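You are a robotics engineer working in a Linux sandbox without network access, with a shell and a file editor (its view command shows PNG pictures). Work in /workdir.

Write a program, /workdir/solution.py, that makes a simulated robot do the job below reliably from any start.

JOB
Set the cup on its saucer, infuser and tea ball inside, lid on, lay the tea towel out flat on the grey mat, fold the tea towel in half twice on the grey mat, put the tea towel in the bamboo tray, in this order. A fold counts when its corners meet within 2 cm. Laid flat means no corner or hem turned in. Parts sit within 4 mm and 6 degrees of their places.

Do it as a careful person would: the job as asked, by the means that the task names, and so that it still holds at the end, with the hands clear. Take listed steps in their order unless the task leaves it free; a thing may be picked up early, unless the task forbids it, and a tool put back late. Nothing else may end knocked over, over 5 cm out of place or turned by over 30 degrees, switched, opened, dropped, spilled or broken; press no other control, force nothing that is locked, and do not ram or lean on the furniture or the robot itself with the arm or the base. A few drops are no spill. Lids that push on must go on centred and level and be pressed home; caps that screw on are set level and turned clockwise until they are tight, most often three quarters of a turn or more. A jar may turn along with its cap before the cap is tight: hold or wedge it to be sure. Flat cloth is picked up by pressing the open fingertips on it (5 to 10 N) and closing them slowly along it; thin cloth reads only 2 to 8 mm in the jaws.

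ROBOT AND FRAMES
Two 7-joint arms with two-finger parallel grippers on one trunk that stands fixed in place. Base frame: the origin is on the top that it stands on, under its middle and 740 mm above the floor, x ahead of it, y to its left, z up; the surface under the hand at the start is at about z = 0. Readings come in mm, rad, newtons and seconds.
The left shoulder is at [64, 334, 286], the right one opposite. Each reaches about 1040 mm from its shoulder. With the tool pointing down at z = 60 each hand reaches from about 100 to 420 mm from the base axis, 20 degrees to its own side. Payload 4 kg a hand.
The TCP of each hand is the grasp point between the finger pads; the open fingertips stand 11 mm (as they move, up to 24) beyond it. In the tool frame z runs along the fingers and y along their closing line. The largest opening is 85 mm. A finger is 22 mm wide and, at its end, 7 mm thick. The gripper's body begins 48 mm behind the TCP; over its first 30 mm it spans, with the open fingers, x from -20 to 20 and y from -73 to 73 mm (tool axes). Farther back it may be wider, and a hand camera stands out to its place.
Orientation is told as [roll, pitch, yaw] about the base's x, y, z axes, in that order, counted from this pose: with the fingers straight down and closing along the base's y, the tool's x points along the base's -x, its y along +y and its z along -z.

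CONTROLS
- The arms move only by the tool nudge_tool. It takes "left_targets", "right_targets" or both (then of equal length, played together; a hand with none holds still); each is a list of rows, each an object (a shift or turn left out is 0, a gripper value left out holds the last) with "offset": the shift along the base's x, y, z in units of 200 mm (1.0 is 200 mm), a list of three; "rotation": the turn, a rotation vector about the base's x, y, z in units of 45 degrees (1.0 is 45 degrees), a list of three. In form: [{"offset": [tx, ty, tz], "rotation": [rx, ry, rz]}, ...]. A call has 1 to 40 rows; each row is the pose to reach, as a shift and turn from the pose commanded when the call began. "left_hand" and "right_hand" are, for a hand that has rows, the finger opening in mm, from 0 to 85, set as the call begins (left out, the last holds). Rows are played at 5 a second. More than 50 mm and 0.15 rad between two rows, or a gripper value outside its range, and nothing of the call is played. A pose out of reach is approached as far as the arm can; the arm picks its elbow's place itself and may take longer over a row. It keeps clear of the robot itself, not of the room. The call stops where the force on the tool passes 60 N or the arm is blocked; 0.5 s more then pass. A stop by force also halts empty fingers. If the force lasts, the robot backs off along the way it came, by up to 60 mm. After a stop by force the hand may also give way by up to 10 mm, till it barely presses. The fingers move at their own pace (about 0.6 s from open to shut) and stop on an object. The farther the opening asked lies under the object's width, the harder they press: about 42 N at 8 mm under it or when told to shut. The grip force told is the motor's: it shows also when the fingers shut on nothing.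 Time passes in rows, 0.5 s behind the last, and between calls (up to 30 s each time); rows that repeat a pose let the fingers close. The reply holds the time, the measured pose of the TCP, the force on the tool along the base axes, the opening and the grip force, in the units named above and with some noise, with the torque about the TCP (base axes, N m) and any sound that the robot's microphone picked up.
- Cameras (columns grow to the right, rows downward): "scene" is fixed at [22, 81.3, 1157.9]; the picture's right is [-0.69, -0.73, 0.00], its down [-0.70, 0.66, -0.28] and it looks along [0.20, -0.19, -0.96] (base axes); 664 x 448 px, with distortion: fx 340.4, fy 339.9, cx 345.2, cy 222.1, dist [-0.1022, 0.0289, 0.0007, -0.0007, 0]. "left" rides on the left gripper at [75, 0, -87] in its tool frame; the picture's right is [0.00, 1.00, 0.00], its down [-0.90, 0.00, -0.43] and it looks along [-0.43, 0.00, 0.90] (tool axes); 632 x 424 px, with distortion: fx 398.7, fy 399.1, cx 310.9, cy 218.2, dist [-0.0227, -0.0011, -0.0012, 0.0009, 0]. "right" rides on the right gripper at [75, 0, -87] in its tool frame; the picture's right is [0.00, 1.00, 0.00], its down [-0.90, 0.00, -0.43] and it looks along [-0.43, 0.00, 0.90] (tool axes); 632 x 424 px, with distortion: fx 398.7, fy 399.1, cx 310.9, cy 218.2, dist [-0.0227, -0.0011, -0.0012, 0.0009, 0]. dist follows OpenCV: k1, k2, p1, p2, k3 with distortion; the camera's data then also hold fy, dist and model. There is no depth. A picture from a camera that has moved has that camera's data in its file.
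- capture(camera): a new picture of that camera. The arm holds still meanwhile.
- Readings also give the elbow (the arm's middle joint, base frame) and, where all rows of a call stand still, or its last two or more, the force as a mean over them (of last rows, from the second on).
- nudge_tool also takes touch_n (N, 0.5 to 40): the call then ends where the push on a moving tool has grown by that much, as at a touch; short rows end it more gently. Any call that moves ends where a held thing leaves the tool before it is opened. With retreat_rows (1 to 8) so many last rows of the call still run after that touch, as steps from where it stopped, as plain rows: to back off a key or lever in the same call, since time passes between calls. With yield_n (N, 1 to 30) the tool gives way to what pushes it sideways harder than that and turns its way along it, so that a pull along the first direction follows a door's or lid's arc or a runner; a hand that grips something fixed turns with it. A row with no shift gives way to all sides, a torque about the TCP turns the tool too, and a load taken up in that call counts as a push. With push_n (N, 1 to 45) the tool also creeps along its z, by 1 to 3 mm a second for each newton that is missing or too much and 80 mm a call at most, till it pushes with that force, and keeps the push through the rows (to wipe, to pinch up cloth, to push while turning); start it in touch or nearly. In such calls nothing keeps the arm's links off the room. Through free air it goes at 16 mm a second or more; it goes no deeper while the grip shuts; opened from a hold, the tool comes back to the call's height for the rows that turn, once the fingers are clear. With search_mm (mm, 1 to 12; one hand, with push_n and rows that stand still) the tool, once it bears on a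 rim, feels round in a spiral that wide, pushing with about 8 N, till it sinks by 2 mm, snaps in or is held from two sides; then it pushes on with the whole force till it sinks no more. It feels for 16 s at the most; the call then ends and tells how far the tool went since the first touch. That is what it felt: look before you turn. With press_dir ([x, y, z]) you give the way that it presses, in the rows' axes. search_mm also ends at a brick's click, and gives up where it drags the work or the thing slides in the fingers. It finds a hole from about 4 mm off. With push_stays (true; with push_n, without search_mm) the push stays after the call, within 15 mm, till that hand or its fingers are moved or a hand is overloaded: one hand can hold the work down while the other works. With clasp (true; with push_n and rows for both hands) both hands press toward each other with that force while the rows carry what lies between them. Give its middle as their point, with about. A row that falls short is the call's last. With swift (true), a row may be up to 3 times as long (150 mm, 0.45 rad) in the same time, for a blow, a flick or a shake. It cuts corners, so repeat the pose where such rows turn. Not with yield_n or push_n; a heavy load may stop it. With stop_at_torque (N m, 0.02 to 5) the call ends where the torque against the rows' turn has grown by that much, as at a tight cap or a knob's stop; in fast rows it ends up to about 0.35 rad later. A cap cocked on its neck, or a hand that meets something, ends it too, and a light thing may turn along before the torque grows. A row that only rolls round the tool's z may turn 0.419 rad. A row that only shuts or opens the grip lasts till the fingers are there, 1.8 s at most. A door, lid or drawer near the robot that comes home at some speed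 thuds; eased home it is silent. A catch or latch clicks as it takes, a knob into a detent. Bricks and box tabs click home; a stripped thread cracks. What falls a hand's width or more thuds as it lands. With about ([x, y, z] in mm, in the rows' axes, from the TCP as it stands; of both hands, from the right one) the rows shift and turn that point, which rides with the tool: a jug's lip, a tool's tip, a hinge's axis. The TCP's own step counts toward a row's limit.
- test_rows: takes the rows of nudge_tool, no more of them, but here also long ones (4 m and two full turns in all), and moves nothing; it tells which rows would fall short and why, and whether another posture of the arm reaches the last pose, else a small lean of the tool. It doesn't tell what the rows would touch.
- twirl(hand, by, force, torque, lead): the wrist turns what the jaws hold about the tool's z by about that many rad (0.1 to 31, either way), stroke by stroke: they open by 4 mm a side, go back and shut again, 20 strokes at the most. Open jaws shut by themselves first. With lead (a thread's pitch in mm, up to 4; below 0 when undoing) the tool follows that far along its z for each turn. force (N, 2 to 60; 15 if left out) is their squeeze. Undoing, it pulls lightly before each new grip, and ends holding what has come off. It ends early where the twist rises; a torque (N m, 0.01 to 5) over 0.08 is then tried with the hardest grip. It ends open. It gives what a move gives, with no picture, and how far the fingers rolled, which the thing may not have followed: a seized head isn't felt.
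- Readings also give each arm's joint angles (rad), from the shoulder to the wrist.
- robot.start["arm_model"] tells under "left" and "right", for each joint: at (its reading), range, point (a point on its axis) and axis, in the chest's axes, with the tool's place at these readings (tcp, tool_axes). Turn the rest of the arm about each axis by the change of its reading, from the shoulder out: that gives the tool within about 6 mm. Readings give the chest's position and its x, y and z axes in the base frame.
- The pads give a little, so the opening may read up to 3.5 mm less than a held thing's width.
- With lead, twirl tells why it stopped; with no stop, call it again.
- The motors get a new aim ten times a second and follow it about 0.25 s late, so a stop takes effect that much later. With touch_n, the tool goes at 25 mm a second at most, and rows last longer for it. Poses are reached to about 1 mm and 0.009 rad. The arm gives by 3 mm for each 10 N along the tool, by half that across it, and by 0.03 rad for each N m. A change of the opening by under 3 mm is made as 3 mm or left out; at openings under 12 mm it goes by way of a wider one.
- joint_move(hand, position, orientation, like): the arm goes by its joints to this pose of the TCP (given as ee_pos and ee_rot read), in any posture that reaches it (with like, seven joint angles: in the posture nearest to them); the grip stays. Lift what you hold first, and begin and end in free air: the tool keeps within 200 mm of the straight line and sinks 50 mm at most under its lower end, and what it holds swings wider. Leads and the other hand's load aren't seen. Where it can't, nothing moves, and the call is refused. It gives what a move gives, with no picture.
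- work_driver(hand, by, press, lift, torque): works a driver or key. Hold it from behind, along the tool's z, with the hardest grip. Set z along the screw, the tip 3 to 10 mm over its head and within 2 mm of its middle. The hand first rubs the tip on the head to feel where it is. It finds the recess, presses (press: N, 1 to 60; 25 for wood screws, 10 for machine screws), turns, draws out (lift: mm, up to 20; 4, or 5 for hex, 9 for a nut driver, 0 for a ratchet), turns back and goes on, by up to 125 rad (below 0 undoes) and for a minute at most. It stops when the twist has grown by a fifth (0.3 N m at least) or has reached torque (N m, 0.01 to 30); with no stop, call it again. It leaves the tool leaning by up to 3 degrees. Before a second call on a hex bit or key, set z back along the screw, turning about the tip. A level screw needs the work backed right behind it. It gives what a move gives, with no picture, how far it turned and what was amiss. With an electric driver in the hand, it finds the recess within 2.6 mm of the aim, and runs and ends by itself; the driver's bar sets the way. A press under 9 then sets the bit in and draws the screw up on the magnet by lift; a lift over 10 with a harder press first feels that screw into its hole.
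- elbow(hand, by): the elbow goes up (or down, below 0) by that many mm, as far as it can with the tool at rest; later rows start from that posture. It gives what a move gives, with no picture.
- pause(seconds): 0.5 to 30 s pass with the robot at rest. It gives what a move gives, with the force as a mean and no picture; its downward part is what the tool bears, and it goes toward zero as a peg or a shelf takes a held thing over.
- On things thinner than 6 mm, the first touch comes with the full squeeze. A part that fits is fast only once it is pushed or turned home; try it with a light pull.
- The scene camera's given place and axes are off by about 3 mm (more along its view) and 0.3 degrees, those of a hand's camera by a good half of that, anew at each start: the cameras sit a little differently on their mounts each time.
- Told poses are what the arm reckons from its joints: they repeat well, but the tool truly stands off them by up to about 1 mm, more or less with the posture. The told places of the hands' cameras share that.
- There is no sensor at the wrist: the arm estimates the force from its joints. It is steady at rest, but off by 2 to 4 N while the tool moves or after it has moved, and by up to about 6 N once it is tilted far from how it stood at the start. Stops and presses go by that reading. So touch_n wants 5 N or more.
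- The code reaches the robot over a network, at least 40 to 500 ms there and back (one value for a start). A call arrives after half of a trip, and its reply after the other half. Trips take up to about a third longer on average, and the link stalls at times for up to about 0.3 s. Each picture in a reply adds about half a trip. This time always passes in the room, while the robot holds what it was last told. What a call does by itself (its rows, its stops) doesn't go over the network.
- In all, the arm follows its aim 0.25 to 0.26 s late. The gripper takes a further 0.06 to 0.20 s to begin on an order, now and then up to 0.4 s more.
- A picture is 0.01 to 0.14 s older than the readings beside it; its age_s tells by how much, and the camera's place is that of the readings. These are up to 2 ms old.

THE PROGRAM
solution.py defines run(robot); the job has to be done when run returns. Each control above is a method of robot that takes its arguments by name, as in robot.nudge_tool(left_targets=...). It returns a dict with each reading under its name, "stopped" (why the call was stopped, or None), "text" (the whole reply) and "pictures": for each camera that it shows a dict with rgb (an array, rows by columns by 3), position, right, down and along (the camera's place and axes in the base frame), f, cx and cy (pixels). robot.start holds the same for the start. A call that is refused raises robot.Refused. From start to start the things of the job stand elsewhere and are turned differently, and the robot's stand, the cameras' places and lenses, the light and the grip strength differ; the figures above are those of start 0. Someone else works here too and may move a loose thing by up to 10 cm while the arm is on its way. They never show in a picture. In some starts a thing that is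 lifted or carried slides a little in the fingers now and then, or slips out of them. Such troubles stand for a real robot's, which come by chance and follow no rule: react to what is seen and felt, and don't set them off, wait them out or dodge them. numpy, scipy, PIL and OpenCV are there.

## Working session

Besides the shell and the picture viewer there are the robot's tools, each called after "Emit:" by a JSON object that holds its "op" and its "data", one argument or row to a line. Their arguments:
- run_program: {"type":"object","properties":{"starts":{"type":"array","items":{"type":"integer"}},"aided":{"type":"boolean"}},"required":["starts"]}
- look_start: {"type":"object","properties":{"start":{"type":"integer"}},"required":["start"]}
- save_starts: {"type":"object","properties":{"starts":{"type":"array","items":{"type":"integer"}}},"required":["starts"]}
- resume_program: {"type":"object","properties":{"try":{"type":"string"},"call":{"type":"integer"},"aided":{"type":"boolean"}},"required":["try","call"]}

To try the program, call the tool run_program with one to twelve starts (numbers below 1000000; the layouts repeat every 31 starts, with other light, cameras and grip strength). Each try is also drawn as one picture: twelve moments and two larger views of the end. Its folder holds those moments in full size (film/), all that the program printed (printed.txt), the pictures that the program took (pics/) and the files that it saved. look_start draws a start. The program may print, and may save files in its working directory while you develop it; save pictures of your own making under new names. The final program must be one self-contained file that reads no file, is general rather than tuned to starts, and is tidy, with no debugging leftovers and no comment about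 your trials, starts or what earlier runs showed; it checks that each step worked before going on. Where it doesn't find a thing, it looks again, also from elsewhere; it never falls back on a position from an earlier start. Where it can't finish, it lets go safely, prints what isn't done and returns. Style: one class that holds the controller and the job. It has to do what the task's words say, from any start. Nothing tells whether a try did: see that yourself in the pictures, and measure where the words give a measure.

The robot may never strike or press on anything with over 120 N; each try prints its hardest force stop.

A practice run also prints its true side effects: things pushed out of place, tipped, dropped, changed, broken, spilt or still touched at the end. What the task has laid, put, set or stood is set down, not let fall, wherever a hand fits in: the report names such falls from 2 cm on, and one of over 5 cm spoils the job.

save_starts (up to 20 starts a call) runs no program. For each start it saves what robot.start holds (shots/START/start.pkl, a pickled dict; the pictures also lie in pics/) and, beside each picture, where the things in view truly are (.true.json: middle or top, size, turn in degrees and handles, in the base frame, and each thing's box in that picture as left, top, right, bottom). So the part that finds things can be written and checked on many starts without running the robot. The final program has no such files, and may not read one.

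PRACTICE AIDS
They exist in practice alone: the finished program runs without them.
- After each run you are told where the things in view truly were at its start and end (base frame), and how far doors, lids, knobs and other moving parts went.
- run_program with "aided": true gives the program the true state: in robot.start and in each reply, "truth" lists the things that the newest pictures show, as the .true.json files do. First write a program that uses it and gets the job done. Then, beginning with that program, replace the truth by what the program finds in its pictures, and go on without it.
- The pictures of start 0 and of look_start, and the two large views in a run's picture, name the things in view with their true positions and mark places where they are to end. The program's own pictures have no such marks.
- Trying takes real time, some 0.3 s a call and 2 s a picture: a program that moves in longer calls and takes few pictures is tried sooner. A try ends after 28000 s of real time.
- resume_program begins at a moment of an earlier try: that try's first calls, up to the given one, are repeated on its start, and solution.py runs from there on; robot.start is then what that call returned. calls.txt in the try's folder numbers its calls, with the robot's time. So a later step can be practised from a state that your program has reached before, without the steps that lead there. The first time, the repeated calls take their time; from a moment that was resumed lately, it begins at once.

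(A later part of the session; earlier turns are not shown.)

```bash
cd /workdir/dev; cat p_head.py p_geom.py
```

```text
"""Assemble a tea cup on its saucer, then spread, fold and put away a tea towel.

Lengths are in mm and angles in degrees, in the robot's base frame. A hand's pose
is the vector [x, y, z, yaw, pitch, roll] of its shut fingertips: pitch leans the
fingers toward the azimuth yaw (away from the hand camera) and roll leans them
along their closing line.
"""
from itertools import permutations, product

import cv2
import numpy as np
from scipy.spatial.transform import Rotation

HANDS = ("left", "right")
OTHER = {"left": "right", "right": "left"}
UP = np.array([0.0, 0.0, 1.0])

# The robot.
TOOL_DOWN = np.diag([-1.0, 1.0, -1.0])
TIP = 24.0                      # shut fingertips beyond the TCP
WRIST = 334.0                   # wrist joint behind the fingertips
UPPER_ARM, FOREARM = 421.0, 314.0
CAMERA_PLACE = np.array([75.0, 0.0, -87.0 - TIP])
CAMERA_AXIS = np.array([-0.43, 0.0, 0.903])
OPEN = 85.0
REST = {"left": np.array([430.0, 225.0, 240.0]), "right": np.array([490.0, -535.0, 300.0])}

# Where both hands reach well, and the views that cover the table round it: hand, point, yaw, distance, pitch.
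WORK = np.array([350.0, -200.0, 0.0])
VIEWS = (("left", (350, -200, 0), 135, 570, -20), ("right", (545, -430, 0), 180, 530, -12),
         ("left", (140, 30, 20), 165, 440, -12))
ELSEWHERE = np.array([[0, 0, 0], [70, 60, 0], [40, -90, 0]])

# A hue is log(R/G), log(B/G) against the mat's grey.
GREY, BAMBOO = (0.0, 0.0), (0.12, -0.39)

# The tea set; heights count from each part's foot. An edge is a ring (radius, height, rounding), with
# the rounding negative where it faces inward. "grip" is how high the fingertips go and what width they
# meet; "seat" is what the part goes on, how high its foot then is, and how much higher is a miss.
PARTS = {
    "saucer": {"radius": 52, "height": 15, "hue": (0.33, -0.08), "bright": 0, "edges": [(50.8, 12.0, 1.0)]},
    "cup": {"radius": 30, "height": 70, "hue": (-0.15, -0.04), "bright": 1,
            "edges": [(27.7, 68.7, 2.1), (26.5, 69.3, -0.5), (19.5, 19.3, 10.0)],
            "grip": (36, 60), "seat": ("saucer", 5, 2.5)},
    "infuser": {"radius": 30, "height": 49, "hue": GREY, "bright": 1,
                "edges": [(28.5, 48.3, 1.0), (22.7, 48.4, -1.0), (19.4, 2.5, 4.0)],
                "grip": (35, 58), "seat": ("cup", 32, 4)},
    "ball": {"radius": 13, "height": 24, "hue": (-0.05, -0.32), "bright": 0, "edges": [(0.0, 12.3, 12.6)],
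             "grip": (7, 24), "seat": ("infuser", 5, None)},
    "lid": {"radius": 30, "height": 30, "hue": (-0.14, -0.02), "bright": 1, "edges": [(27.8, 9.0, 2.2)],
            "grip": (16, 16), "seat": ("infuser", 42, 4)},
}
TRAY_FLOOR = 4.0
ORDER = ("cup", "infuser", "ball", "lid")

# The towel: its sides, and where along a side the first white stripe runs.
LONG, SHORT = 360.0, 300.0
STRIPE = 0.08
SURE = 0.6                      # stripe score from which a tip is taken for a corner
FLAT = 9.0                      # how far a corner or hem may fall short on a flat towel
PINCH = 37.0                    # opening for a pinch


class Trouble(Exception):
    """A step did not work out."""


class TeaService:
    """The controller and the job."""

    def __init__(self, robot):
        self.robot = robot
        self.state = robot.start
        self.shoulder = {"left": np.array([60.0, 330.0, 286.0]), "right": np.array([60.0, -330.0, 286.0])}
        self.holding = set()
        self.grey = {}
        self.fixtures = [self.post([0, 0], 50, 160), self.post([0, 0], 25, 1000), self.post(self.shoulder["right"], 82, 700)]
        self.feet, self.stacked = {}, []
        self.mat = self.tea_tray = self.tray = self.site = self.across = self.along = None
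        self.random = np.random.default_rng(0)

    @staticmethod
    def note(trouble):
        print(f"Trying again: {trouble}.")

    # ------------------------------------------------------------------ geometry

    @staticmethod
    def azimuth(d):
        return np.degrees(np.arctan2(d[1], d[0]))

    @staticmethod
    def heading(angle):
        return np.array([np.cos(np.radians(angle)), np.sin(np.radians(angle)), 0.0])

    @staticmethod
    def wrapped(angle):
        return (angle + 180) % 360 - 180

    @staticmethod
    def unit(d):
        return d / max(np.linalg.norm(d), 1e-9)

    @staticmethod
    def cross(a, b):
        return a[..., 0] * b[..., 1] - a[..., 1] * b[..., 0]

    @staticmethod
    def gap(a, b):
        """Distance seen from above."""
        return np.hypot(a[..., 0] - b[..., 0], a[..., 1] - b[..., 1])

    @staticmethod
    def axes(pose):
        """The tool's axes, as columns."""
        turn = Rotation.from_euler("z", pose[3], degrees=True)
        lean = Rotation.from_rotvec([pose[5], -pose[4], 0.0], degrees=True)
        return (turn * lean).as_matrix() @ TOOL_DOWN

    @staticmethod
    def fingers(pose):
        """The direction in which the fingers point, for one pose or many."""
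        yaw, pitch, roll = np.radians(pose[..., 3]), np.radians(pose[..., 4]), np.radians(pose[..., 5])
        lean = np.hypot(pitch, roll)
        k = np.sinc(lean / np.pi)
        return np.stack([k * (pitch * np.cos(yaw) - roll * np.sin(yaw)),
                         k * (pitch * np.sin(yaw) + roll * np.cos(yaw)), -np.cos(lean)], -1)

    def bearing(self, hand, point):
        return self.azimuth(point[:3] - self.shoulder[hand])

    def twist(self, hand, pose):
        """Yaw counted from the arm's own direction; the wrist has its stops at 0 and 360."""
        return pose[3] - self.bearing(hand, pose)

    def make_pose(self, hand, point, yaw, pitch=0.0, roll=0.0):
        bearing = self.bearing(hand, point)
        return np.array([*point[:3], bearing + (yaw - bearing) % 360, pitch, roll])

    def in_reach(self, hand, pose):
        """Whether elbow and wrist stay inside their ranges, for one pose or many."""
        along = self.fingers(pose)
        wrist = pose[..., :3] - WRIST * along - self.shoulder[hand]
        span, out = np.linalg.norm(wrist, axis=-1), np.hypot(wrist[..., 0], wrist[..., 1])
        bend = np.arccos(np.clip((FOREARM ** 2 + span ** 2 - UPPER_ARM ** 2) / (2 * FOREARM * span), -1, 1))
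        slope = np.arctan2(wrist[..., 2], out) - bend
        outward = (wrist[..., :2] * along[..., :2]).sum(-1) / out
        straightness = outward * np.cos(slope) + along[..., 2] * np.sin(slope)
        return (span > 266) & (span < 710) & (straightness > np.cos(np.radians(108)))

    def eased(self, hand, pose):
        """The pose, turned and leaned as little as it takes to bring it into reach."""
        pose = pose.copy()
        pose[3] = self.bearing(hand, pose) + np.clip(self.twist(hand, pose), 22, 338)
        outward = self.heading(-self.twist(hand, pose))[:2]
        leans = np.arange(0, 80, 0.5)
        tries = np.tile(pose, (2 * len(leans), 1))
        tries[:, 4:] += np.stack([leans, -leans], 1).reshape(-1, 1) * outward
        return tries[np.argmax(self.in_reach(hand, tries))]

    @staticmethod
    def shifted(pose, shift):
        return pose + np.r_[shift, 0.0, 0.0, 0.0]

    # -------------------------------------------------------------------- motion

    def command(self, name, **arguments):
        reply = getattr(self.robot, name)(**arguments)
        if "left_ee_pos" in reply:
            self.state = reply
        return reply

    def pose(self, hand):
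        turn = Rotation.from_euler("xyz", self.state[hand + "_ee_rot"])
        x, y, z, w = turn.as_quat()
        yaw = 2 * np.degrees(np.arctan2(z, w))
        lean = (Rotation.from_euler("z", -yaw, degrees=True) * turn).as_rotvec(degrees=True)
        tip = np.array(self.state[hand + "_ee_pos"]) - TIP * turn.apply(UP)
        return self.make_pose(hand, tip, yaw, -lean[1], lean[0])

    def width(self, hand):
        return self.state[hand + "_gripper_width"]

    def rows_through(self, paths, step, rigid):
        """Poses, one for each row and hand, that lead through the given waypoints in step."""
        rows = {hand: [self.pose(hand)] for hand in paths}
        for leg in range(max(len(path) for path in paths.values())):
            ends = {hand: path[min(leg, len(path) - 1)] for hand, path in paths.items()}
            if not rigid:
                ends = {hand: self.eased(hand, end) for hand, end in ends.items()}
            count = 1
            while True:
                pieces, worst = {}, 0.0
                for hand, end in ends.items():
                    piece = list(np.linspace(rows[hand][-1], end, count + 1))
                    if not rigid:
                        piece[1:-1] = [self.eased(hand, pose) for pose in piece[1:-1]]
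                    change = np.diff(piece, axis=0)
                    tcp = np.array(piece)[:, :3] - TIP * self.fingers(np.array(piece))
                    turn = np.hypot(np.abs(change[:, 3]), np.linalg.norm(change[:, 4:], axis=1))
                    worst = max(worst, np.linalg.norm(np.diff(tcp, axis=0), axis=1).max() / step, turn.max() / 7.8)
                    pieces[hand] = piece[1:]
                if worst <= 1:
                    break
                if count > 150:
                    raise Trouble("no smooth way for the arm")
                count = max(count + 1, int(count * min(worst, 8)))
            for hand, piece in pieces.items():
                rows[hand] += piece
        return rows

    def move(self, paths, step=47.0, opening=None, hold=0, rigid=False, **options):
        """Lead each hand through its waypoints. Returns why the move was stopped, if it was.

        Unless rigid is set, a hand may lean a little to keep within reach.
        """
        paths = {hand: list(np.atleast_2d(path)) for hand, path in paths.items()}
        rows = {hand: poses + poses[-1:] * hold for hand, poses in self.rows_through(paths, step, rigid).items()}
        for first in range(0, max(len(poses) for poses in rows.values()) - 1, 40):
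            arguments, goals = dict(options), {}
            for hand, poses in rows.items():
                frames = [self.axes(pose) for pose in poses[first:first + 41]]
                tcps = [pose[:3] - TIP * frame[:, 2] for pose, frame in zip(poses[first:], frames)]
                arguments[hand + "_targets"] = [
                    {"offset": ((tcp - tcps[0]) / 200).tolist(),
                     "rotation": (Rotation.from_matrix(frame @ frames[0].T).as_rotvec(degrees=True) / 45).tolist()}
                    for tcp, frame in zip(tcps[1:], frames[1:])]
                goals[hand] = poses[first + len(frames) - 1]
                if opening is not None:
                    arguments[hand + "_hand"] = float(opening)
            stopped = self.command("nudge_tool", **arguments)["stopped"]
            if stopped:
                return stopped
            if "push_n" not in options and any(
                    np.linalg.norm(self.pose(hand)[:3] - goal[:3]) > 12 for hand, goal in goals.items()):
                return "fell short"
        return None

    def go(self, paths, **options):
        """A move that has to arrive."""
        stopped = self.move(paths, **options)
        if stopped:
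            raise Trouble(stopped)

    def grip(self, hands, opening, **options):
        self.move({hand: self.pose(hand) for hand in hands}, opening=opening, rigid=True, **options)

    def raised(self, hand, height):
        """The hand's present pose, but at least that high."""
        pose = self.pose(hand)
        pose[2] = max(pose[2], height)
        return pose

    def straighten(self, hand):
        """Bring a wandering elbow back above the line from shoulder to wrist."""
        joints = self.state[hand + "_joint angles"]
        if abs(joints[2]) < 0.7:
            return
        pose, mirror = self.pose(hand), 1 if hand == "right" else -1
        like = [mirror * np.radians(self.bearing(hand, pose)), 0.45, 0.0, 1.35, 0.0, 1.35,
                mirror * np.radians(self.twist(hand, pose) - 180)]
        try:
            self.command("joint_move", hand=hand, position=self.state[hand + "_ee_pos"],
                         orientation=self.state[hand + "_ee_rot"], like=like)
        except self.robot.Refused:
            self.command("elbow", hand=hand, by=200)

    # ------------------------------------------------------------- keeping clear

    def hand_shape(self, pose, opening):
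        """Centres and radii of balls that cover the fingers, the camera and the wrist."""
        half = opening / 2
        paired = ((0, half + 3, -12, 12), (0, half + 8, -34, 14), (0, half / 2 + 34, -64, 21),
                  (0, 42, -98, 30), (78, 30, -115, 28))
        balls = np.array([[x, side * y, z, radius] for x, y, z, radius in paired for side in (1, -1)]
                         + [[0, 0, -back, 48] for back in (160, 220, 280, WRIST)])
        return pose[:3] + balls[:, :3] @ self.axes(pose).T, balls[:, 3]

    def outside(self, thing, points):
        """How far points lie outside a thing's footprint, a rectangle with rounded corners."""
        offset = points - thing["centre"]
        local = np.stack([offset @ self.heading(thing["yaw"] + turn) for turn in (0, 90)], -1)
        excess = np.abs(local) - thing["half"] + thing["rounding"]
        return np.linalg.norm(np.maximum(excess, 0), axis=-1) + np.minimum(excess.max(-1), 0) - thing["rounding"]

    def clearance(self, pose, opening, things):
        """The least distance between a hand and any of the things; of the bamboo tray only the rim counts."""
        centres, radii = self.hand_shape(pose, opening)
        room = []
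        for thing in things:
            beside = self.outside(thing, centres)
            beside = np.maximum(beside, -beside - 8 if thing is self.tray else 0)
            room.append(np.hypot(np.maximum(beside, 0), np.maximum(centres[:, 2] - thing["top"], 0)) - radii)
        return np.min(room)

    def between_hands(self, poses, opening):
        (first, radii), (second, others) = (self.hand_shape(pose, opening) for pose in poses)
        return (np.linalg.norm(first[:, None] - second, axis=-1) - radii[:, None] - others).min()

    def cleared(self, hand, pose, opening):
        """The pose, leaned as little as it takes to keep the hand off the things around."""
        for lean in range(0, 36, 7):
            tries = [pose + np.r_[0, 0, 0, 0, lean * self.heading(way)[:2]] for way in range(0, 360, 45)]
            room = [self.clearance(one, opening, self.obstacles()) if self.in_reach(hand, one) else -1 for one in tries]
            if max(room) > 3:
                return tries[np.argmax(room)]
        return pose

    @staticmethod
    def block(centre, yaw, half, rounding, top):
        return {"centre": np.r_[centre[:2], 0.0], "yaw": yaw, "half": np.array(half), "rounding": rounding, "top": top}

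    def post(self, centre, radius, top):
        return self.block(centre, 0.0, radius, radius, top)

    def obstacles(self, but=None):
        """What the hands have to keep off, as far as it has been seen."""
        parts = [self.post(foot, PARTS[name]["radius"], foot[2] + PARTS[name]["height"])
                 for name, foot in self.feet.items() if name != but]
        return self.fixtures + parts + [tray for tray in (self.tea_tray, self.tray) if tray]

    def rest_pose(self, hand):
        """Where a hand waits, out of the other's way and sight."""
        return self.make_pose(hand, REST[hand], self.bearing(hand, REST[hand]) + 180)

    def way_up(self, hand):
        """A pose above the hand's present one; the left hand also draws away from the right arm's base."""
        away = self.pose(hand)[:3] - self.shoulder["right"]
        room = max(0, 220 - np.hypot(*away[:2])) if hand == "left" else 0
        return self.shifted(self.raised(hand, 160), room * self.unit(away * [1, 1, 0]))

    def retire(self, hand):
        return [self.way_up(hand), self.rest_pose(hand)]

    # ------------------------------------------------------------------- cameras

    def capture(self, camera):
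        """A new picture, with a mask of what it shows of the room: all but the fingers."""
        picture = dict(self.command("capture", camera=camera)["pictures"][camera])
        picture["seen"] = np.pad(np.ones(np.array(picture["rgb"].shape[:2]) - 4, np.float32), 2)
        if camera in HANDS:
            pose, inner = self.pose(camera), self.width(camera) / 2 - 1
            tips = -13 * (self.width(camera) / OPEN) ** 3 + 2
            finger = np.array([[x, y, z] for x in (-13, 13)
                               for y, z in ((inner, tips), (inner + 11, tips), (inner, -65), (inner + 55, -65))])
            for side in (1, -1):
                outline = self.project(picture, pose[:3] + (finger * [1, side, 1]) @ self.axes(pose).T)
                cv2.fillConvexPoly(picture["seen"], cv2.convexHull(outline.astype(np.int32)), 0)
        red, green, blue = cv2.split(np.log(cv2.GaussianBlur(picture["rgb"].astype(np.float32), (0, 0), 0.7) + 8))
        picture["tones"] = cv2.merge([red - green, blue - green, green])
        if camera not in self.grey:
            tones, seen, _ = self.top_view(picture, "tones", WORK, 180, 3)
            self.grey[camera] = np.median(tones[seen], 0)
        picture["grey"] = self.grey[camera]
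        picture["tones"] -= picture["grey"]
        return picture

    @staticmethod
    def project(picture, points):
        """Pixel places of points of the base frame."""
        ray = points - picture["position"]
        depth = np.maximum(ray @ picture["along"], 1e-3)
        x = np.clip(ray @ picture["right"] / depth, -1.5, 1.5)
        y = np.clip(ray @ picture["down"] / depth, -1.5, 1.5)
        k1, k2, p1, p2, k3 = picture.get("dist", np.zeros(5))
        r2 = x * x + y * y
        radial = 1 + r2 * (k1 + r2 * (k2 + r2 * k3))
        column = picture["f"] * (x * radial + 2 * p1 * x * y + p2 * (r2 + 2 * x * x)) + picture["cx"]
        row = picture.get("fy", picture["f"]) * (y * radial + p1 * (r2 + 2 * y * y) + 2 * p2 * x * y) + picture["cy"]
        return np.stack([column, row], -1)

    @staticmethod
    def sample(image, places):
        places = places.astype(np.float32)
        return cv2.remap(image, places[..., 0], places[..., 1], cv2.INTER_LINEAR)

    def top_view(self, picture, layer, centre, half, scale=1.0):
        """The level plane through centre, as seen from above, and which part of it the picture shows.

        Returns the image, the mask and the place of the image's first pixel; columns run along x
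        and rows along y, scale mm each.
        """
        origin = np.asarray(centre, float) - [half, half, 0]
        count = int(2 * half / scale)
        x, y = np.meshgrid(*[np.arange(0, count + 4, 4) * scale] * 2)
        coarse = self.project(picture, origin + np.stack([x, y, 0 * x], -1)).astype(np.float32)
        pixels = self.sample(coarse, np.stack(np.meshgrid(*[np.arange(count) / 4] * 2), -1))
        return self.sample(picture[layer], pixels), self.sample(picture["seen"], pixels) > 0.5, origin

    def view_pose(self, hand, point, yaw, distance, pitch):
        """A pose from which the point shows in the middle of the picture's unhidden part."""
        pose = self.make_pose(hand, point, yaw, pitch)
        sight = self.unit(CAMERA_AXIS + [0.06, 0.0, 0.03])
        for _ in range(8):
            pose[:3] = point - self.axes(pose) @ (CAMERA_PLACE + distance * sight)
            pose = self.eased(hand, pose)
        return pose

    def look(self, hand, point, yaw, distance, pitch=-12):
        """A picture of the point from one hand, while the other hand waits or keeps its hold."""
        goals = {hand: self.view_pose(hand, point, yaw, distance, pitch)}
        if OTHER[hand] not in self.holding:
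            goals[OTHER[hand]] = self.rest_pose(OTHER[hand])
        if min(self.pose(free)[2] for free in goals) < 150:
            self.move({free: self.way_up(free) for free in goals})
        self.move(goals, opening=OPEN)
        return self.capture(hand)
```

```bash
cd /workdir/dev; cat p_cloth.py
```

```text
    # ------------------------------------------------------- looking at the towel

    def site_point(self, across, along, height=0.0):
        """A point given from the middle of the towel's site; across leads from the left hand to the right."""
        return self.site + across * self.across + along * self.along + height * UP

    def look_at_towel(self, hand, point, yaw, distance, height=2.0):
        return self.see_towel(self.look(hand, point, yaw, distance, -20 if hand == "left" else -12), point, height)

    def survey_towel(self, point, distance=570, height=2.0):
        """Look at the towel where it should lie, and search for it if it does not show there whole."""
        towel = self.look_at_towel("left", point, self.azimuth(self.across) + 180, distance, height)
        return towel if towel and towel["whole"] else self.search_towel(height)

    def search_towel(self, height=2.0):
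        """Look for the towel with the right hand, wherever the overhead camera or the last look suggests."""
        self.move({hand: self.retire(hand) for hand in HANDS})
        around = self.site_point(250, -120)
        towel = self.see_towel(self.capture("scene"), around)
        for yaw in (180, 135, 225):
            around = towel["centre"] if towel else around
            towel = self.look_at_towel("right", around, yaw, 530, height) or towel
            if towel and towel["whole"]:
                break
        if not towel:
            raise Trouble("the towel is not to be seen")
        return towel

    # --------------------------------------------------------- pinching the towel

    def table_pose(self, hand, point, yaw, pitch):
        """The pose that sets both fingertips on the table about the point."""
        return self.make_pose(hand, point * [1, 1, 0] + 11 * np.sin(np.radians(abs(pitch))) * UP, yaw, pitch)

    def pinch_poses(self, hand, point, closing, opening=PINCH):
        """The table poses that close along that line, in reach and clear of all else."""
        poses = []
        for side in (90, -90):
            for pitch in sorted(range(-36, 37, 3), key=abs):
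                pose = self.table_pose(hand, point, self.azimuth(closing) + side, pitch)
                if (25 < self.twist(hand, pose) < 335 and self.in_reach(hand, pose)
                        and self.clearance(pose, opening, self.obstacles()) > 1):
                    poses.append(pose)
                    break
        return poses

    def tip_pinches(self, hand, tip, hem=None):
        """Ways to pinch a tip, as (cost, pose); best is to close square to a hem that leaves it in that direction."""
        middle = self.unit(tip["sides"][0] + tip["sides"][1])
        grips = [(40, tip["point"] + 22 * middle, middle), (90, tip["point"] + 20 * middle, np.cross(UP, middle))]
        if tip["score"] > SURE or hem is not None and tip["sides"][0] @ tip["sides"][1] < 0.3:
            for edge in tip["sides"]:
                inward = self.unit(middle - (middle @ edge) * edge)
                grips.append((0 if hem is None or edge @ hem > 0.7 else 70, tip["point"] + 14 * edge + 16 * inward, inward))
        return [(cost + 3 * abs(pose[4]), pose)
                for cost, point, closing in grips for pose in self.pinch_poses(hand, point, closing)]

    def strain(self, hand, yaw, points):
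        """A cost for how near the wrist comes to its stops at those points, and the hand to other things at the last."""
        worst = max(abs(yaw - self.bearing(hand, point) - 180) for point in points)
        room = self.clearance(np.r_[points[-1], yaw, 0, 0], PINCH, self.obstacles())
        return 0.3 * worst + 3 * max(0, worst - 140) + 2 * max(0, -room)

    def pinch(self, poses, opening=PINCH):
        """Press the open fingertips on the cloth and shut them; any other free hand makes way."""
        for hand in set(HANDS) - set(poses) - self.holding:
            if self.gap(self.pose(hand), self.rest_pose(hand)) > 20:
                self.go({hand: self.retire(hand)})
        self.go({hand: self.shifted(pose, 150 * UP) for hand, pose in poses.items()}, opening=opening)
        for hand in poses:
            self.straighten(hand)
        self.go({hand: self.shifted(pose, 12 * UP) for hand, pose in poses.items()})
        for hand, pose in poses.items():
            self.holding.add(hand)
            self.move({hand: self.shifted(pose, -10 * UP)}, step=5, rigid=True, touch_n=6)
            self.grip([hand], 0, hold=1, push_n=8)
            self.check_hold()

    def check_hold(self):
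        if not all(0.7 < self.width(hand) < 25 for hand in self.holding):
            raise Trouble("the towel is not in the fingers")

    def carry(self, paths, **options):
        """A move with the towel in the fingers."""
        self.go(paths, **options)
        self.check_hold()

    def let_go(self, hands, opening=PINCH):
        self.grip(hands, opening)
        self.holding -= set(hands)
        self.move({hand: self.shifted(self.pose(hand), -60 * self.fingers(self.pose(hand))) for hand in hands})

    def put_down_towel(self):
        """Lower whatever still hangs in the fingers onto the site and let go."""
        for hand in sorted(self.holding, key=self.width):
            pose = self.pose(hand)
            if self.holding == {hand} and self.width(hand) > 0.7 and pose[2] > 30:
                side = -1 if hand == "left" else 1
                course = self.site_point(60 * side, 120, max(pose[2], 130)), self.site_point(90 * side, -60, 12)
                if self.move({hand: [np.r_[point, pose[3], 0, 0] for point in course]}) == "fell short":
                    self.straighten(hand)
                    self.move({hand: np.r_[course[1], pose[3], 0, 0]})
            self.let_go([hand])
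            self.move({hand: self.retire(hand)})

    # -------------------------------------------------------- spreading the towel

    def pair_path(self, stations):
        """Waypoints for both hands from pairs of points; each hand turns with the line between the two."""
        poses = {hand: self.pose(hand) for hand in HANDS}
        start = self.azimuth(poses["right"] - poses["left"])
        paths = {hand: [] for hand in HANDS}
        for points in stations:
            turn = self.wrapped(self.azimuth(points[1] - points[0]) - start)
            for hand, point in zip(HANDS, points):
                pose = self.eased(hand, np.r_[point, poses[hand][3] + turn, 0.0, 0.0])
                paths[hand].append(self.cleared(hand, pose, PINCH))
        return paths

    @staticmethod
    def station(middle, direction, width):
        return middle - width / 2 * direction, middle + width / 2 * direction

    def pair_station(self):
        left, right = self.pose("left")[:3], self.pose("right")[:3]
        return (left + right) / 2, self.unit((right - left) * [1, 1, 0]), self.gap(left, right)

    def carry_pair(self, middle, direction):
        """Lift what both hands hold and bring it to hang there."""
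        start, first, width = self.pair_station()
        turn = self.wrapped(self.azimuth(direction) - self.azimuth(first))
        start[2] = max(start[2], 200)
        self.carry(self.pair_path([
            self.station(start + (middle - start) * share, self.heading(self.azimuth(first) + turn * share), width - 6)
            for share in np.linspace(0, 1, 2 + int(abs(turn) / 30))]))

    def pull_taut(self):
        """Move the hands apart until the cloth between them pulls; returns their distance."""
        middle, direction, _ = self.pair_station()
        self.move(self.pair_path([self.station(middle, direction, np.hypot(LONG, SHORT))]), step=4.5, touch_n=5)
        self.check_hold()
        return self.pair_station()[2]

    def hem_course(self):
        """The places that the middle of a held short hem passes as the towel is laid.

        The towel is drawn over the table's edge first, so that its far hem trails.
        """
        return [self.site_point(0, along, height)
                for along, height in ((150, 380), (270, 365), (270, 325), (150, 290), (-102, 35), (-140, 20))]

    def hem_stations(self, hand):
        """The points that this hand passes as it lays the towel by a short hem."""
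        return [self.station(place, self.across, SHORT - 30)[HANDS.index(hand)] for place in self.hem_course()]

    def lay_by_hem(self, width):
        """Draw the towel, hanging by a short hem, down onto its site; the opened fingers sweep that hem outward."""
        self.go(self.pair_path([self.station(place, self.across, width - 10) for place in self.hem_course()[1:]]), step=38)
        self.grip(HANDS, PINCH)
        self.holding.clear()
        self.move({hand: [self.shifted(self.pose(hand), -ahead * self.along - 10 * UP) for ahead in (10, 52)]
                   for hand in HANDS}, step=18)

    def lay_for_next_corner(self, width):
        """Draw the towel, hanging by a diagonal or a long hem, down so that a free corner trails onto the site."""
        if width > LONG:
            turn, course = 0, ((-165, 240, 290, 10), (-160, 170, 215, 10), (-135, -20, 100, 15), (-115, -130, 8, 45))
        else:
            turn, course = -35, ((125, 213, 330, 10), (50, 105, 235, 10), (-89, -93, 35, 10), (-115, -130, 8, 10))
        direction = self.heading(self.azimuth(self.across) + turn)
        self.carry(self.pair_path([(self.site_point(*left), self.site_point(*left) + (width - slack) * direction)
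                                   for *left, slack in course]))

    def stretch_and_lay(self):
        """Stretch what both hands hold and lay the towel by it, once it is a short hem.

        Until then the right hand moves on from corner to corner, while the left one keeps its hold.
        """
        for _ in range(4):
            self.carry_pair(self.hem_course()[0], self.across)
            width = self.pull_taut()
            if width < SHORT:
                return self.lay_by_hem(width)
            self.lay_for_next_corner(width)
            self.let_go(["right"])
            self.pinch({"right": self.second_corner("right")})
        raise Trouble("no short hem comes to hand")

    def hems(self, towel):
        """The stretches of the outline that may be free short hems, as (doubt, first tip, second tip)."""
        found = []
        for first, second in permutations(towel["tips"], 2):
            reach = second["point"] - first["point"]
            shortfall = SHORT - np.linalg.norm(reach)
            outline = np.roll(towel["outline"], -first["index"], 0)
            stretch = outline[:(second["index"] - first["index"]) % len(outline) + 1] - first["point"]
            bow = np.abs(self.cross(stretch, self.unit(reach))).max()
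            doubt = np.logaddexp(0, [-first["odds"], -second["odds"]]).sum() + max(shortfall, bow) / 60
            if -12 < shortfall < 90 and bow < 45 and doubt < 4 * towel["area"] / (LONG * SHORT) - 0.8:
                found.append((doubt, first, second))
        return found

    def best_hem_hold(self, towel):
        """The best poses in which to take a free short hem, rather the far one, with both hands, or None."""
        choices = []
        for doubt, *tips in self.hems(towel):
            for order in (tips, tips[::-1]):
                line = self.unit(order[1]["point"] - order[0]["point"])
                turn = self.wrapped(self.azimuth(self.across) - self.azimuth(line))
                if not -55 < turn < 110:
                    continue
                options = [[(cost + self.strain(hand, pose[3] + turn, self.hem_stations(hand)), pose)
                            for cost, pose in self.tip_pinches(hand, order[k], (1 - 2 * k) * line)]
                           for k, hand in enumerate(HANDS)]
                farness = (order[0]["point"] + order[1]["point"] - 2 * towel["centre"]) @ self.along
                choices += [(300 * doubt - farness / 4 + a + b, {"left": left, "right": right})
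                            for a, left in options[0] for b, right in options[1]
                            if self.between_hands((left, right), PINCH) > 40]
        return min(choices, key=lambda choice: choice[0])[1] if choices else None

    def drag_by_corner(self, towel):
        """Hang the towel from its likeliest corner in the right hand and draw it out over the mat."""
        start, end = self.site_point(-120, 130, 480), self.site_point(265, -235, 8)
        choices = []
        for tip in towel["tips"]:
            turn = self.wrapped(self.azimuth(start - end) - self.azimuth(tip["sides"][0] + tip["sides"][1]))
            merit = 150 * tip["odds"] - 2 * max(0, self.outside(self.mat, tip["point"]) + 20) + self.random.uniform(0, 80)
            for cost, pose in self.tip_pinches("right", tip):
                yaw = self.make_pose("right", (start + end) / 2, pose[3] + turn)[3]
                choices.append((cost + self.strain("right", yaw, (start, end)) - merit, pose, yaw))
        if not choices:
            raise Trouble("no part of the towel is in reach")
        _, pose, yaw = min(choices, key=lambda choice: choice[0])
        self.pinch({"right": pose})
        above = np.r_[(pose[:2] + self.site[:2]) / 2, 440]
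        self.carry({"right": [self.raised("right", 200), np.r_[above, (pose[3] + yaw) / 2, 0, 0], np.r_[start, yaw, 0, 0]]})
        self.carry({"right": np.r_[end, yaw, 0, 0]})

    def second_corner(self, hand):
        """A pinch for the free hand: best a corner a short hem away from the held one.

        The left hand, which begins, may also take the far end; the right one takes a corner that trails.
        """
        view = (self.site_point(25, -30), 180, 570) if hand == "left" else (self.site_point(70, 40), 215, 450)
        towel = self.look_at_towel(hand, *view)
        held, choices = self.pose(OTHER[hand]), []
        for tip in towel["tips"] if towel else []:
            line = (tip["point"] - held[:3]) * (1 if hand == "right" else -1)
            distance = self.gap(tip["point"], held)
            if hand == "left":
                merit = 2 * distance + 300 * (tip["score"] > 0.8 and distance < LONG)
            elif line @ self.along > 120 and distance < SHORT + 15:
                merit = -2 * abs(distance - SHORT + 20)
            else:
                continue
            turn = self.azimuth(self.across) - self.azimuth(line)
            merit += 100 * tip["odds"]
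            choices += [(cost + self.strain(hand, pose[3] + turn, self.hem_stations(hand)) - merit, pose)
                        for cost, pose in self.tip_pinches(hand, tip, self.unit(held[:3] - tip["point"]))
                        if distance > 180 and self.between_hands((pose, held), PINCH) > 30]
        if not choices:
            raise Trouble("no second corner is in reach")
        return min(choices, key=lambda choice: choice[0])[1]

    def lies_flat(self, towel):
        """Whether the towel lies open on its site, with no corner or hem turned in."""
        middle, across, _, size = self.frame(towel)
        offset, outline = middle - self.site, towel["outline"]
        if (np.abs(size - [SHORT, LONG]).max() > 15 or across @ self.across < 0.98
                or abs(offset @ self.across) > 35 or offset @ self.along < -50 or self.outside(self.mat, outline).max() > 0):
            return False
        corners = self.corners(towel)
        sides = self.gap(corners, np.roll(corners, -1, 0))
        border = np.linspace(corners, np.roll(corners, -1, 0), 12, endpoint=False).reshape(-1, 1, 3)
        return (self.gap(border, outline).min(1).max() < FLAT
                and (sides - [SHORT, LONG, SHORT, LONG]).reshape(2, 2).mean(0).min() > -6 - FLAT)

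    def spread_towel(self, towel):
        """Lay the towel out flat on its site; returns how it lies.

        It is laid again by a hem for as long as that helps, else it is shaken out from one corner.
        """
        before = 0.0
        for _ in range(20):
            if self.lies_flat(towel):
                return towel
            share = towel["area"] / (LONG * SHORT)
            hold = self.best_hem_hold(towel) if share > min(before + 0.02, 0.9) else None
            before = share if hold else 0.0
            try:
                if not hold:
                    self.drag_by_corner(towel)
                self.pinch(hold or {"left": self.second_corner("left")})
                self.stretch_and_lay()
            except Trouble as trouble:
                self.note(trouble)
            self.put_down_towel()
            towel = self.survey_towel(self.site_point(0, 5))
        raise Trouble("the towel does not lie flat")

    # ---------------------------------------------------------- folding the towel

    def check_fold(self, towel, wanted):
        """The folded towel's outline has to fill a rectangle of the wanted size."""
        if not towel or not towel["whole"]:
            raise Trouble("the folded towel is not to be seen")
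        size = self.frame(towel)[3]
        if np.abs(size - wanted - 4).max() > 18 or towel["area"] < 0.84 * size.prod():
            raise Trouble("the fold came out crooked")
        return towel

    def edge_middle(self, towel, outward):
        """The middle of the towel's side that faces that way."""
        middle = self.frame(towel)[0]
        offsets = towel["outline"] - middle
        return middle + (offsets[np.abs(self.cross(offsets, outward)) < 20] @ outward).max() * outward

    def fold_once(self, towel):
        """Lift the towel by the middles of its long hems and lay the two halves down together."""
        _, across, along, _ = self.frame(towel)
        corners, poses = self.corners(towel), {}
        for hand, inward, hem in zip(HANDS, (across, -across), (corners[[0, 3]], corners[[1, 2]])):
            choices = self.pinch_poses(hand, hem.mean(0) + 12 * inward, along)
            if not choices:
                raise Trouble("the long hems are out of reach")
            poses[hand] = min(choices, key=lambda pose: self.heading(pose[3]) @ across)
        self.pinch(poses)
        width = self.pair_station()[2]

        def course(*places):
            return self.pair_path([self.station(self.site_point(0, *place), self.across, width) for place in places])

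        self.carry(course((0, 110), (60, 200), (265, 190), (265, 165)), step=30, hold=2)
        self.go(course((150, 137), (10, 16), (-5, 7)), step=25)
        self.let_go(HANDS, 30)
        return self.check_fold(self.survey_towel(self.site_point(0, 85), 470, 6), (SHORT, LONG / 2))

    def fold_again(self, sheet):
        """Lift the folded sheet by its middle and lay the two halves down together.

        The right hand pinches the closed side and raises an arch, in which the left hand takes both layers.
        """
        _, across, along, _ = self.frame(sheet)
        spine, yaw = self.edge_middle(sheet, -along) - 2.5 * across, self.azimuth(along) + 180
        right = self.table_pose("right", spine + 8 * along, yaw, -10)
        left = self.shifted(self.table_pose("left", spine + 133 * along, yaw, 20), 3 * UP)
        self.pinch({"right": right})
        self.carry({"right": self.shifted(right, 90 * UP)}, step=20)
        self.go({"left": [self.shifted(left, 130 * UP + 70 * along), self.shifted(left, 55 * UP + 20 * along), left]}, opening=75)
        self.holding.add("left")
        self.grip(["left"], 0, hold=1)
        near = (spine - self.site) @ self.along + 8

        def course(*places):
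            """The left hand holds the cloth 41 mm deeper: below the right one at first, behind it at last."""
            return {"left": [np.r_[self.site_point(ahead + 41 * laid, near + 152, height - 41 * (1 - laid)), left[3], 12, roll]
                             for ahead, height, laid, roll in places],
                    "right": [np.r_[self.site_point(ahead, near, height), right[3], -10, roll]
                              for ahead, height, laid, roll in places]}

        self.carry(course(((spine - self.site) @ self.across, 160, 0, 0), (130, 158, 0, 18)), step=30, hold=3)
        self.carry(course((100, 118, 0, 18), (30, 105, 0, 25), (-40, 65, 0.5, 35), (-100, 20, 1, 35), (-115, 11, 1, 35)), step=20)
        self.let_go(HANDS, 20)
        return self.check_fold(self.survey_towel(self.site_point(-40, near + 90), 400, 10), (SHORT / 2, LONG / 2))

    # --------------------------------------------------- putting the towel away

    def tray_way(self):
        """The direction from the site squarely into the bamboo tray."""
        return self.heading(self.azimuth(self.across) + (self.tray["yaw"] - self.azimuth(self.across) + 45) % 90 - 45)

    def turn_to_tray(self, stack):
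        """Press the open fingertips on the folded towel and slide it round, until its last fold faces the tray."""
        middle, across, _, _ = self.frame(stack)
        pose = self.table_pose("right", middle, self.azimuth(across) + 180, 0)
        self.tray = self.find_tray([self.look("right", self.tray["centre"], pose[3] + 45, 480)]) or self.tray
        goal = self.tray["centre"] - 250 * self.tray_way()
        self.go({"right": [self.shifted(pose, 150 * UP), self.shifted(pose, 5 * UP)]})
        self.move({"right": self.shifted(pose, -25 * UP)}, step=5, rigid=True, touch_n=5)
        turned = self.pose("right") + [0, 0, 0, self.wrapped(self.azimuth(self.tray_way()) - self.azimuth(across)) + 180, 0, 0]
        self.go({"right": [turned, np.r_[goal[:2], turned[2:]]]}, step=20, rigid=True, push_n=5)
        stack = self.look_at_towel("right", goal, turned[3] - 90, 380, 10)
        return self.check_fold(stack, (SHORT / 2, LONG / 2))

    def draw_into_tray(self, stack):
        """Pinch the folded towel at its last fold and draw it low over the rim, so that its layers stay together."""
        across, way = self.frame(stack)[1], self.tray_way()
        self.pinch({"right": self.table_pose("right", self.edge_middle(stack, across) - 17 * across, self.azimuth(across) - 90, 0)}, 52)
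        self.carry({"right": [self.make_pose("right", self.tray["centre"] + ahead * way + height * UP, self.azimuth(way) - 90)
                              for ahead, height in ((-150, 50), (-70, 50), (-10, 25), (65, 12))]}, step=15)
        self.let_go(["right"], 26)
        stack = self.look_at_towel("right", self.tray["centre"], self.azimuth(way) - 90, 370, 14)
        if self.outside(self.tray, self.check_fold(stack, (SHORT / 2, LONG / 2))["outline"]).max() > -4:
            raise Trouble("the towel lies on the tray's rim")

    # -------------------------------------------------------------------- the job

    def put_towel_away(self):
        """Spread and fold the towel and put it in the tray; after a mishap it is spread out anew."""
        self.plan_site()
        for _ in range(5):
            towel = self.spread_towel(self.search_towel())
            try:
                return self.draw_into_tray(self.turn_to_tray(self.fold_again(self.fold_once(towel))))
            except Trouble as trouble:
                self.note(trouble)
                self.put_down_towel()
        raise Trouble("the towel does not come out neatly folded")

    def run(self):
        jobs = ["put the tea set together", "lay out, fold and put away the towel"]
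        try:
            self.survey_table()
            self.assemble()
            jobs.pop(0)
            self.put_towel_away()
        except (Trouble, self.robot.Refused) as trouble:
            print(f"Not done: {'; '.join(jobs)} ({trouble}).")
            self.put_down_towel()
        self.move({hand: self.retire(hand) for hand in HANDS})
```

```bash
cd /workdir/dev; cat p_see.py p_tea.py
```

```text
    # --------------------------------------------------------------- seeing things

    def likeness(self, tones, hue):
        """How well tones fit a hue, however deep or pale it shows, from 0 to 1."""
        depth = np.hypot(*hue)
        if depth == 0:
            return np.exp(-(tones[..., :2] ** 2).sum(-1) / 0.11 ** 2)
        along, aside = tones[..., :2] @ hue / depth, self.cross(tones, np.array(hue)) / depth
        return np.clip(2 * along / depth - 0.3, 0, 1) * np.exp(-(aside / 0.11) ** 2)

    def find_rectangle(self, pictures, likeness, size, top):
        """The block of that size whose border best fits a likeness of tones, or None."""
        scale, band, votes = 2.5, 12, 0.0
        for picture in pictures:
            tones, seen, origin = self.top_view(picture, "tones", WORK + top * UP, 720, scale)
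            votes = votes + seen * (likeness(tones) - 0.5)
        votes = np.clip(votes, -0.5, 0.5).astype(np.float32)
        reach = int((np.hypot(*size) / 2 + band) / scale)
        x, y = np.meshgrid(*[np.arange(-reach, reach + 1) * scale] * 2)

        def match(yaw):
            beyond = self.outside(self.block([0, 0], yaw, np.array(size) / 2, 14, top), np.stack([x, y, 0 * x], -1))
            kernel = -np.clip(beyond / scale, -1, 1) * (np.abs(beyond) < band)
            _, score, _, place = cv2.minMaxLoc(cv2.filter2D(votes, -1, 2 * kernel / np.abs(kernel).sum(),
                                                            borderType=cv2.BORDER_CONSTANT))
            return score, yaw, place

        yaw = max(map(match, range(0, 90 if size[0] == size[1] else 180, 5)))[1]
        score, yaw, place = max(map(match, yaw + np.arange(-3, 3.1, 0.5)))
        return self.block(origin[:2] + scale * np.array(place), yaw, np.array(size) / 2, 14, top) if score > 0.3 else None

    def find_tray(self, pictures):
        return self.find_rectangle(pictures, lambda tones: self.likeness(tones, BAMBOO), (240, 240), 28)

    def outline_match(self, picture, part, places, blur):
        """How well a part's outlines show in the picture, for each place [x, y, z of its top, tilt].

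        The tilt, in radians, is about the picture's right; blur is how far off an edge may be, in mm.
        """
        ways = np.array([self.heading(angle) for angle in np.arange(0, 360, 7.5)])
        middle, points, normals = places[:, :3].mean(0), [], []
        for radius, height, rounding in part["edges"]:
            ring = radius * ways + (height - part["height"]) * UP
            normal = np.cross(np.cross(UP, ways), picture["position"] - middle - ring)
            normal /= np.linalg.norm(normal, axis=1, keepdims=True)
            points.append(ring + rounding * normal)
            normals.append(np.sign(rounding) * normal)
        points, normals = np.concatenate(points), np.concatenate(normals)
        points = places[:, None, :3] + points + places[:, 3, None, None] * np.cross(picture["right"], points)
        inner, outer = (self.sample(picture["tones"], self.project(picture, points + side * blur * normals))
                        for side in (-1, 1))
        step = (inner - outer) @ np.r_[2 * self.unit(np.array(part["hue"])), part["bright"]]
        seen = self.sample(picture["seen"], self.project(picture, points))
        return (seen * self.likeness(inner, part["hue"]) * np.tanh(np.maximum(step, 0) / 0.4)).mean(1)

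    def see_part(self, picture, name, near, reach, loose=False):
        """Where a part of the tea set shows within reach of a place of its foot: (foot, tilt, match).

        Only a loose part, one in the fingers, may be tilted.
        """
        part = PARTS[name]
        x, y = (axis.ravel() for axis in np.meshgrid(*[np.arange(-reach, reach + 1, 2 + reach / 150)] * 2))
        places = np.r_[near + part["height"] * UP, 0] + np.c_[x, y, 0 * x, 0 * x]
        chunks = np.array_split(places, 1 + len(places) // 2000)
        best = places[np.argmax(np.concatenate([self.outline_match(picture, part, chunk, 2.2) for chunk in chunks]))]
        ray = best[:3] - picture["position"]
        pixel = np.linalg.norm(ray) / picture["f"]
        places = best + self.random.normal(size=(500, 4)) * [1.5, 1.5, 1.5, 0.04 * loose]
        places[:, :3] += self.random.normal(size=(500, 1)) * 4 * self.unit(ray)
        for blur in np.geomspace(2.0, 1.2 * pixel, 9):
            match = self.outline_match(picture, part, places, blur)
            elite = places[np.argsort(match)[-50:]]
            best = elite.mean(0)
            places = best + self.random.normal(size=(300, 50)) @ (elite - best) * 1.15 / np.sqrt(50)
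        turned = np.cross(picture["right"], UP) * best[3]
        return best[:3] - part["height"] * (UP + turned), np.degrees(best[3]), match.max()

    def on_stack(self, name):
        return name in self.feet and self.feet[name][2] > TRAY_FLOOR

    def spot_part(self, picture, name, near, reach, least):
        """The foot of a standing part, if it shows at least that well. A part on the stack keeps its height."""
        foot, _, match = self.see_part(picture, name, near, reach)
        if match < least:
            return None
        floor = near[2] if self.on_stack(name) else TRAY_FLOOR * (self.outside(self.tea_tray, foot) < 0)
        ray = foot + PARTS[name]["edges"][0][1] * UP - picture["position"]
        return foot + ray * (floor - foot[2]) / ray[2]

    # ---------------------------------------------------------- finding the things

    def survey_table(self):
        """Look over the table, from other places if need be, for the mat and the two trays."""
        pictures = []
        for shift in ELSEWHERE:
            pictures += [self.look(hand, point + shift, *view) for hand, point, *view in VIEWS]
            self.mat = self.find_rectangle(pictures, lambda tones: self.likeness(tones, GREY), (860, 540), 0)
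            self.tea_tray = self.find_rectangle(pictures, lambda tones: np.clip(-0.6 - 2 * tones[..., 2], 0, 1), (200, 200), 14)
            self.tray = self.find_tray(pictures)
            if self.mat and self.tea_tray and self.tray:
                return
        raise Trouble("the mat and the trays are not all to be seen")

    def find_parts(self):
        """Find the saucer and the parts that are not on it yet, looking round the tea tray for as long as one is missing."""
        missing = [name for name in PARTS if not self.on_stack(name)]
        for shift in (*ELSEWHERE, [200, -200, 0]):
            middle = self.tea_tray["centre"] + [-40, -70, 0] + shift
            picture = self.look("left", middle, 165, 440)
            for name in missing[:]:
                least = 0.2 if name == "saucer" else 0.4
                foot = self.spot_part(picture, name, middle + TRAY_FLOOR * UP, 270, least)
                if foot is not None:
                    self.note_place(name, foot)
                    missing.remove(name)
            if not missing:
                return
        raise Trouble(f"the {missing[0]} is not to be seen standing")

    def note_place(self, name, foot):
        """Keep where a part stands; the saucer and what is stacked on it move together."""
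        stack = ["saucer", *filter(self.on_stack, ORDER)]
        if name in stack and name in self.feet:
            shift = (foot - self.feet[name]) * [1, 1, 0]
            self.feet.update({other: self.feet[other] + shift for other in stack})
        else:
            self.feet[name] = foot

    def plan_site(self):
        """Choose where the towel is to lie: at the mat's far edge, midway between the tea set and the bamboo tray."""
        self.across = self.heading(self.mat["yaw"])
        self.across *= np.sign(self.across @ (self.tray["centre"] - self.tea_tray["centre"]))
        self.along = np.cross(UP, self.across)
        far = self.mat["centre"] + (self.mat["half"][1] - LONG / 2 - 16) * self.along
        x, y = np.meshgrid(*[np.linspace(-1, 1, 25)] * 2)
        cloth = far + np.c_[x.ravel(), y.ravel()] * [SHORT / 2, LONG / 2] @ [self.across, self.along]
        shift = max(range(-200, 201, 4), key=lambda shift: min(
            self.outside(thing, cloth + shift * self.across).min() for thing in self.obstacles()))
        self.site = far + shift * self.across

    # ------------------------------------------------------------------ the tea set

    def grasp_pose(self, name):
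        """The left hand's pose on a part, as upright as reach allows and clear of all else there and at the saucer."""
        part, others, choices = PARTS[name], self.obstacles(name), []
        height, width = part["grip"]
        for yaw, pitch in product(range(120, 226, 15), range(10, 31, 2)):
            lift = (height + 11 * np.sin(np.radians(pitch))) * UP
            poses = [self.make_pose("left", foot + lift, yaw, pitch) for foot in (self.feet[name], self.seat(name))]
            room = min(self.clearance(poses[0], width + 20, [thing for thing in others if thing is not self.tea_tray]),
                       self.clearance(poses[1], width + 20, self.fixtures), 12)
            if all(self.in_reach("left", pose) and self.twist("left", pose) < 320 for pose in poses):
                choices.append((pitch + abs(yaw - 165) / 10 - 2 * room, poses[0]))
        if not choices:
            raise Trouble(f"the {name} is out of reach")
        return min(choices, key=lambda choice: choice[0])[1]

    def seat(self, name):
        """Where a part's foot belongs."""
        base, height, _ = PARTS[name]["seat"]
        return self.feet[base] + height * UP

    def way_over(self, goal, name, hang):
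        """Waypoints that keep the left hand, and a part whose foot hangs that far under it, low but clear."""
        start, others = self.pose("left"), self.obstacles(name)
        path = np.linspace(start, goal, 3 + int(self.gap(start, goal) / 25))
        berth = min(150, *np.hypot(*path[[0, -1], :2].T))
        path[:, :2] *= np.maximum(berth / np.hypot(*path[:, :2].T), 1)[:, None]
        for pose in path:
            under = [thing["top"] for thing in others[len(self.fixtures):]
                     if self.outside(thing, pose[:3]) < PARTS[name]["radius"] + 55]
            pose[2] = max(under, default=0) + hang + 12
        path[-1] = goal
        path[:-1, 2] = np.maximum(path[:-1, 2], path[1:, 2])
        return [self.raised("left", path[0, 2]), *path[1:]]

    def pick_up(self, name):
        """Grip a part, after a last look from just above it. Returns its foot's place from the fingertips."""
        part = PARTS[name]
        height, width = part["grip"]
        for _ in range(4):
            grasp, expected = self.grasp_pose(name), self.feet[name]
            hover = self.shifted(grasp, (part["height"] + 28 - height) * UP)
            travel = max(145, hover[2]) * UP
            self.go({"left": [self.raised("left", travel[2]), self.shifted(hover, travel - hover[2] * UP), hover]},
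                    opening=width + 20)
            foot = self.spot_part(self.capture("left"), name, expected, 30, 0.25)
            if foot is None:
                del self.feet[name]
                self.find_parts()
                continue
            self.feet[name] = foot
            if self.gap(foot, expected) > 10:
                continue
            grasp, hover = (self.shifted(pose, foot - expected) for pose in (grasp, hover))
            self.go({"left": self.shifted(hover, -15 * UP)}, rigid=True)
            self.move({"left": grasp}, step=8, rigid=True, touch_n=6)
            if self.pose("left")[2] < grasp[2] + 3:
                self.grip(["left"], 0, hold=1)
                if abs(self.width("left") - width) < 4.5:
                    self.holding.add("left")
                    return foot - self.pose("left")[:3]
            self.release(name)
        raise Trouble(f"the {name} cannot be gripped")

    def release(self, name):
        self.grip(["left"], PARTS[name]["grip"][1] + 18)
        self.holding.discard("left")
        self.move({"left": self.shifted(self.pose("left"), 45 * UP)})

    def line_up(self, name, offset):
        """See the held part and its base in one picture; returns the hand's pose that seats it, and the new offset."""
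        base, height, _ = PARTS[name]["seat"]
        if abs(self.width("left") - PARTS[name]["grip"][1]) > 5:
            raise Trouble(f"the {name} slipped out")
        picture, pose = self.capture("left"), self.pose("left")
        target, _, match = self.see_part(picture, base, self.feet[base], 25)
        if match < 0.1:
            raise Trouble(f"the {base} is not where it was")
        foot, tilt, match = self.see_part(picture, name, pose[:3] + offset, 10, name in ("cup", "infuser"))
        if match < 0.12:
            raise Trouble(f"the {name} sits badly in the fingers")
        self.note_place(base, np.r_[target[:2], self.feet[base][2]])
        offset = Rotation.from_rotvec(-tilt * picture["right"], degrees=True).apply(foot - pose[:3])
        return np.r_[target + height * UP - offset, pose[3], pose[4] + tilt, pose[5]], offset

    def set_down(self, name, offset):
        """Carry the held part over its base and lower it until it is felt to sit."""
        base, height, slack = PARTS[name]["seat"]
        rise = PARTS[base]["height"] - height
        seated = np.r_[self.seat(name) - offset, self.pose("left")[3:]]
        self.go({"left": self.way_over(self.shifted(seated, (rise + 26) * UP), name, -offset[2])}, step=28, rigid=True)
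        for _ in range(3):
            seated, offset = self.line_up(name, offset)
            aim = self.shifted(seated, 0.8 * self.heading(seated[3]))
            self.go({"left": [self.shifted(aim, (rise + above) * UP) for above in (20, 7)]}, step=15, rigid=True)
            if slack is None:
                # The fingers do not fit into the infuser: they stop at its rim.
                self.move({"left": self.shifted(aim, (rise - PARTS[name]["grip"][0]) * UP)}, step=4, rigid=True, touch_n=5)
                return self.release(name)
            self.move({"left": self.shifted(aim, -5 * UP)}, step=4, rigid=True, touch_n=5)
            if self.pose("left")[2] < seated[2] + slack:
                return self.release(name)
            self.go({"left": self.shifted(self.pose("left"), (seated[2] + rise + 26 - self.pose("left")[2]) * UP)},
                    step=10, rigid=True)
        raise Trouble(f"the {name} does not go onto the {base}")

    def put_back(self, name, offset):
        """Stand a part that is still in the fingers where it was picked up."""
        if self.width("left") > PARTS[name]["grip"][1] - 8:
            back = np.r_[self.feet[name] - offset, self.pose("left")[3:]]
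            self.move({"left": self.way_over(self.shifted(back, 20 * UP), name, -offset[2])}, step=28)
            self.move({"left": self.shifted(back, -6 * UP)}, step=4, touch_n=5)
        self.release(name)

    def check_stack(self):
        """Look from above at the stack, and strike off the parts at its top that are not in their places.

        One that stands there askew is taken up from there again; one that is gone is looked for.
        """
        picture = self.look("left", self.feet["saucer"] * [1, 1, 0] + 70 * UP, 165, 240)
        saucer = self.spot_part(picture, "saucer", self.feet["saucer"], 110, 0.15)
        if saucer is not None:
            self.note_place("saucer", saucer)
        while self.stacked:
            name = self.stacked[-1]
            seat, play = self.seat(name), 15 if name == "ball" else 3.5
            foot, _, match = self.see_part(picture, name, seat, 25)
            if match > (0.5 if name == "lid" else 0.25) and abs(foot[2] - seat[2]) < play + 7:
                ray = foot + PARTS[name]["edges"][0][1] * UP - picture["position"]
                self.feet[name] = foot + ray * (seat[2] - foot[2]) / ray[2]
                if self.gap(foot, seat) > play:
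                    self.note(f"the {self.stacked.pop()} sits askew")
                break
            self.note(f"the {self.stacked.pop()} is not in its place")
            del self.feet[name]
        if saucer is None or len(self.feet) < len(PARTS):
            self.find_parts()

    def assemble(self):
        """Stack the parts in their order; one that does not go in is put back and gripped anew."""
        self.find_parts()
        for _ in range(3 * len(ORDER)):
            name = ORDER[len(self.stacked)]
            offset = self.pick_up(name)
            try:
                self.set_down(name, offset)
                self.feet[name] = self.seat(name)
                self.stacked.append(name)
            except Trouble as trouble:
                self.note(trouble)
                self.put_back(name, offset)
            self.check_stack()
            if len(self.stacked) == len(ORDER):
                return
        raise Trouble(f"the {ORDER[len(self.stacked)]} does not stay in its place")
```

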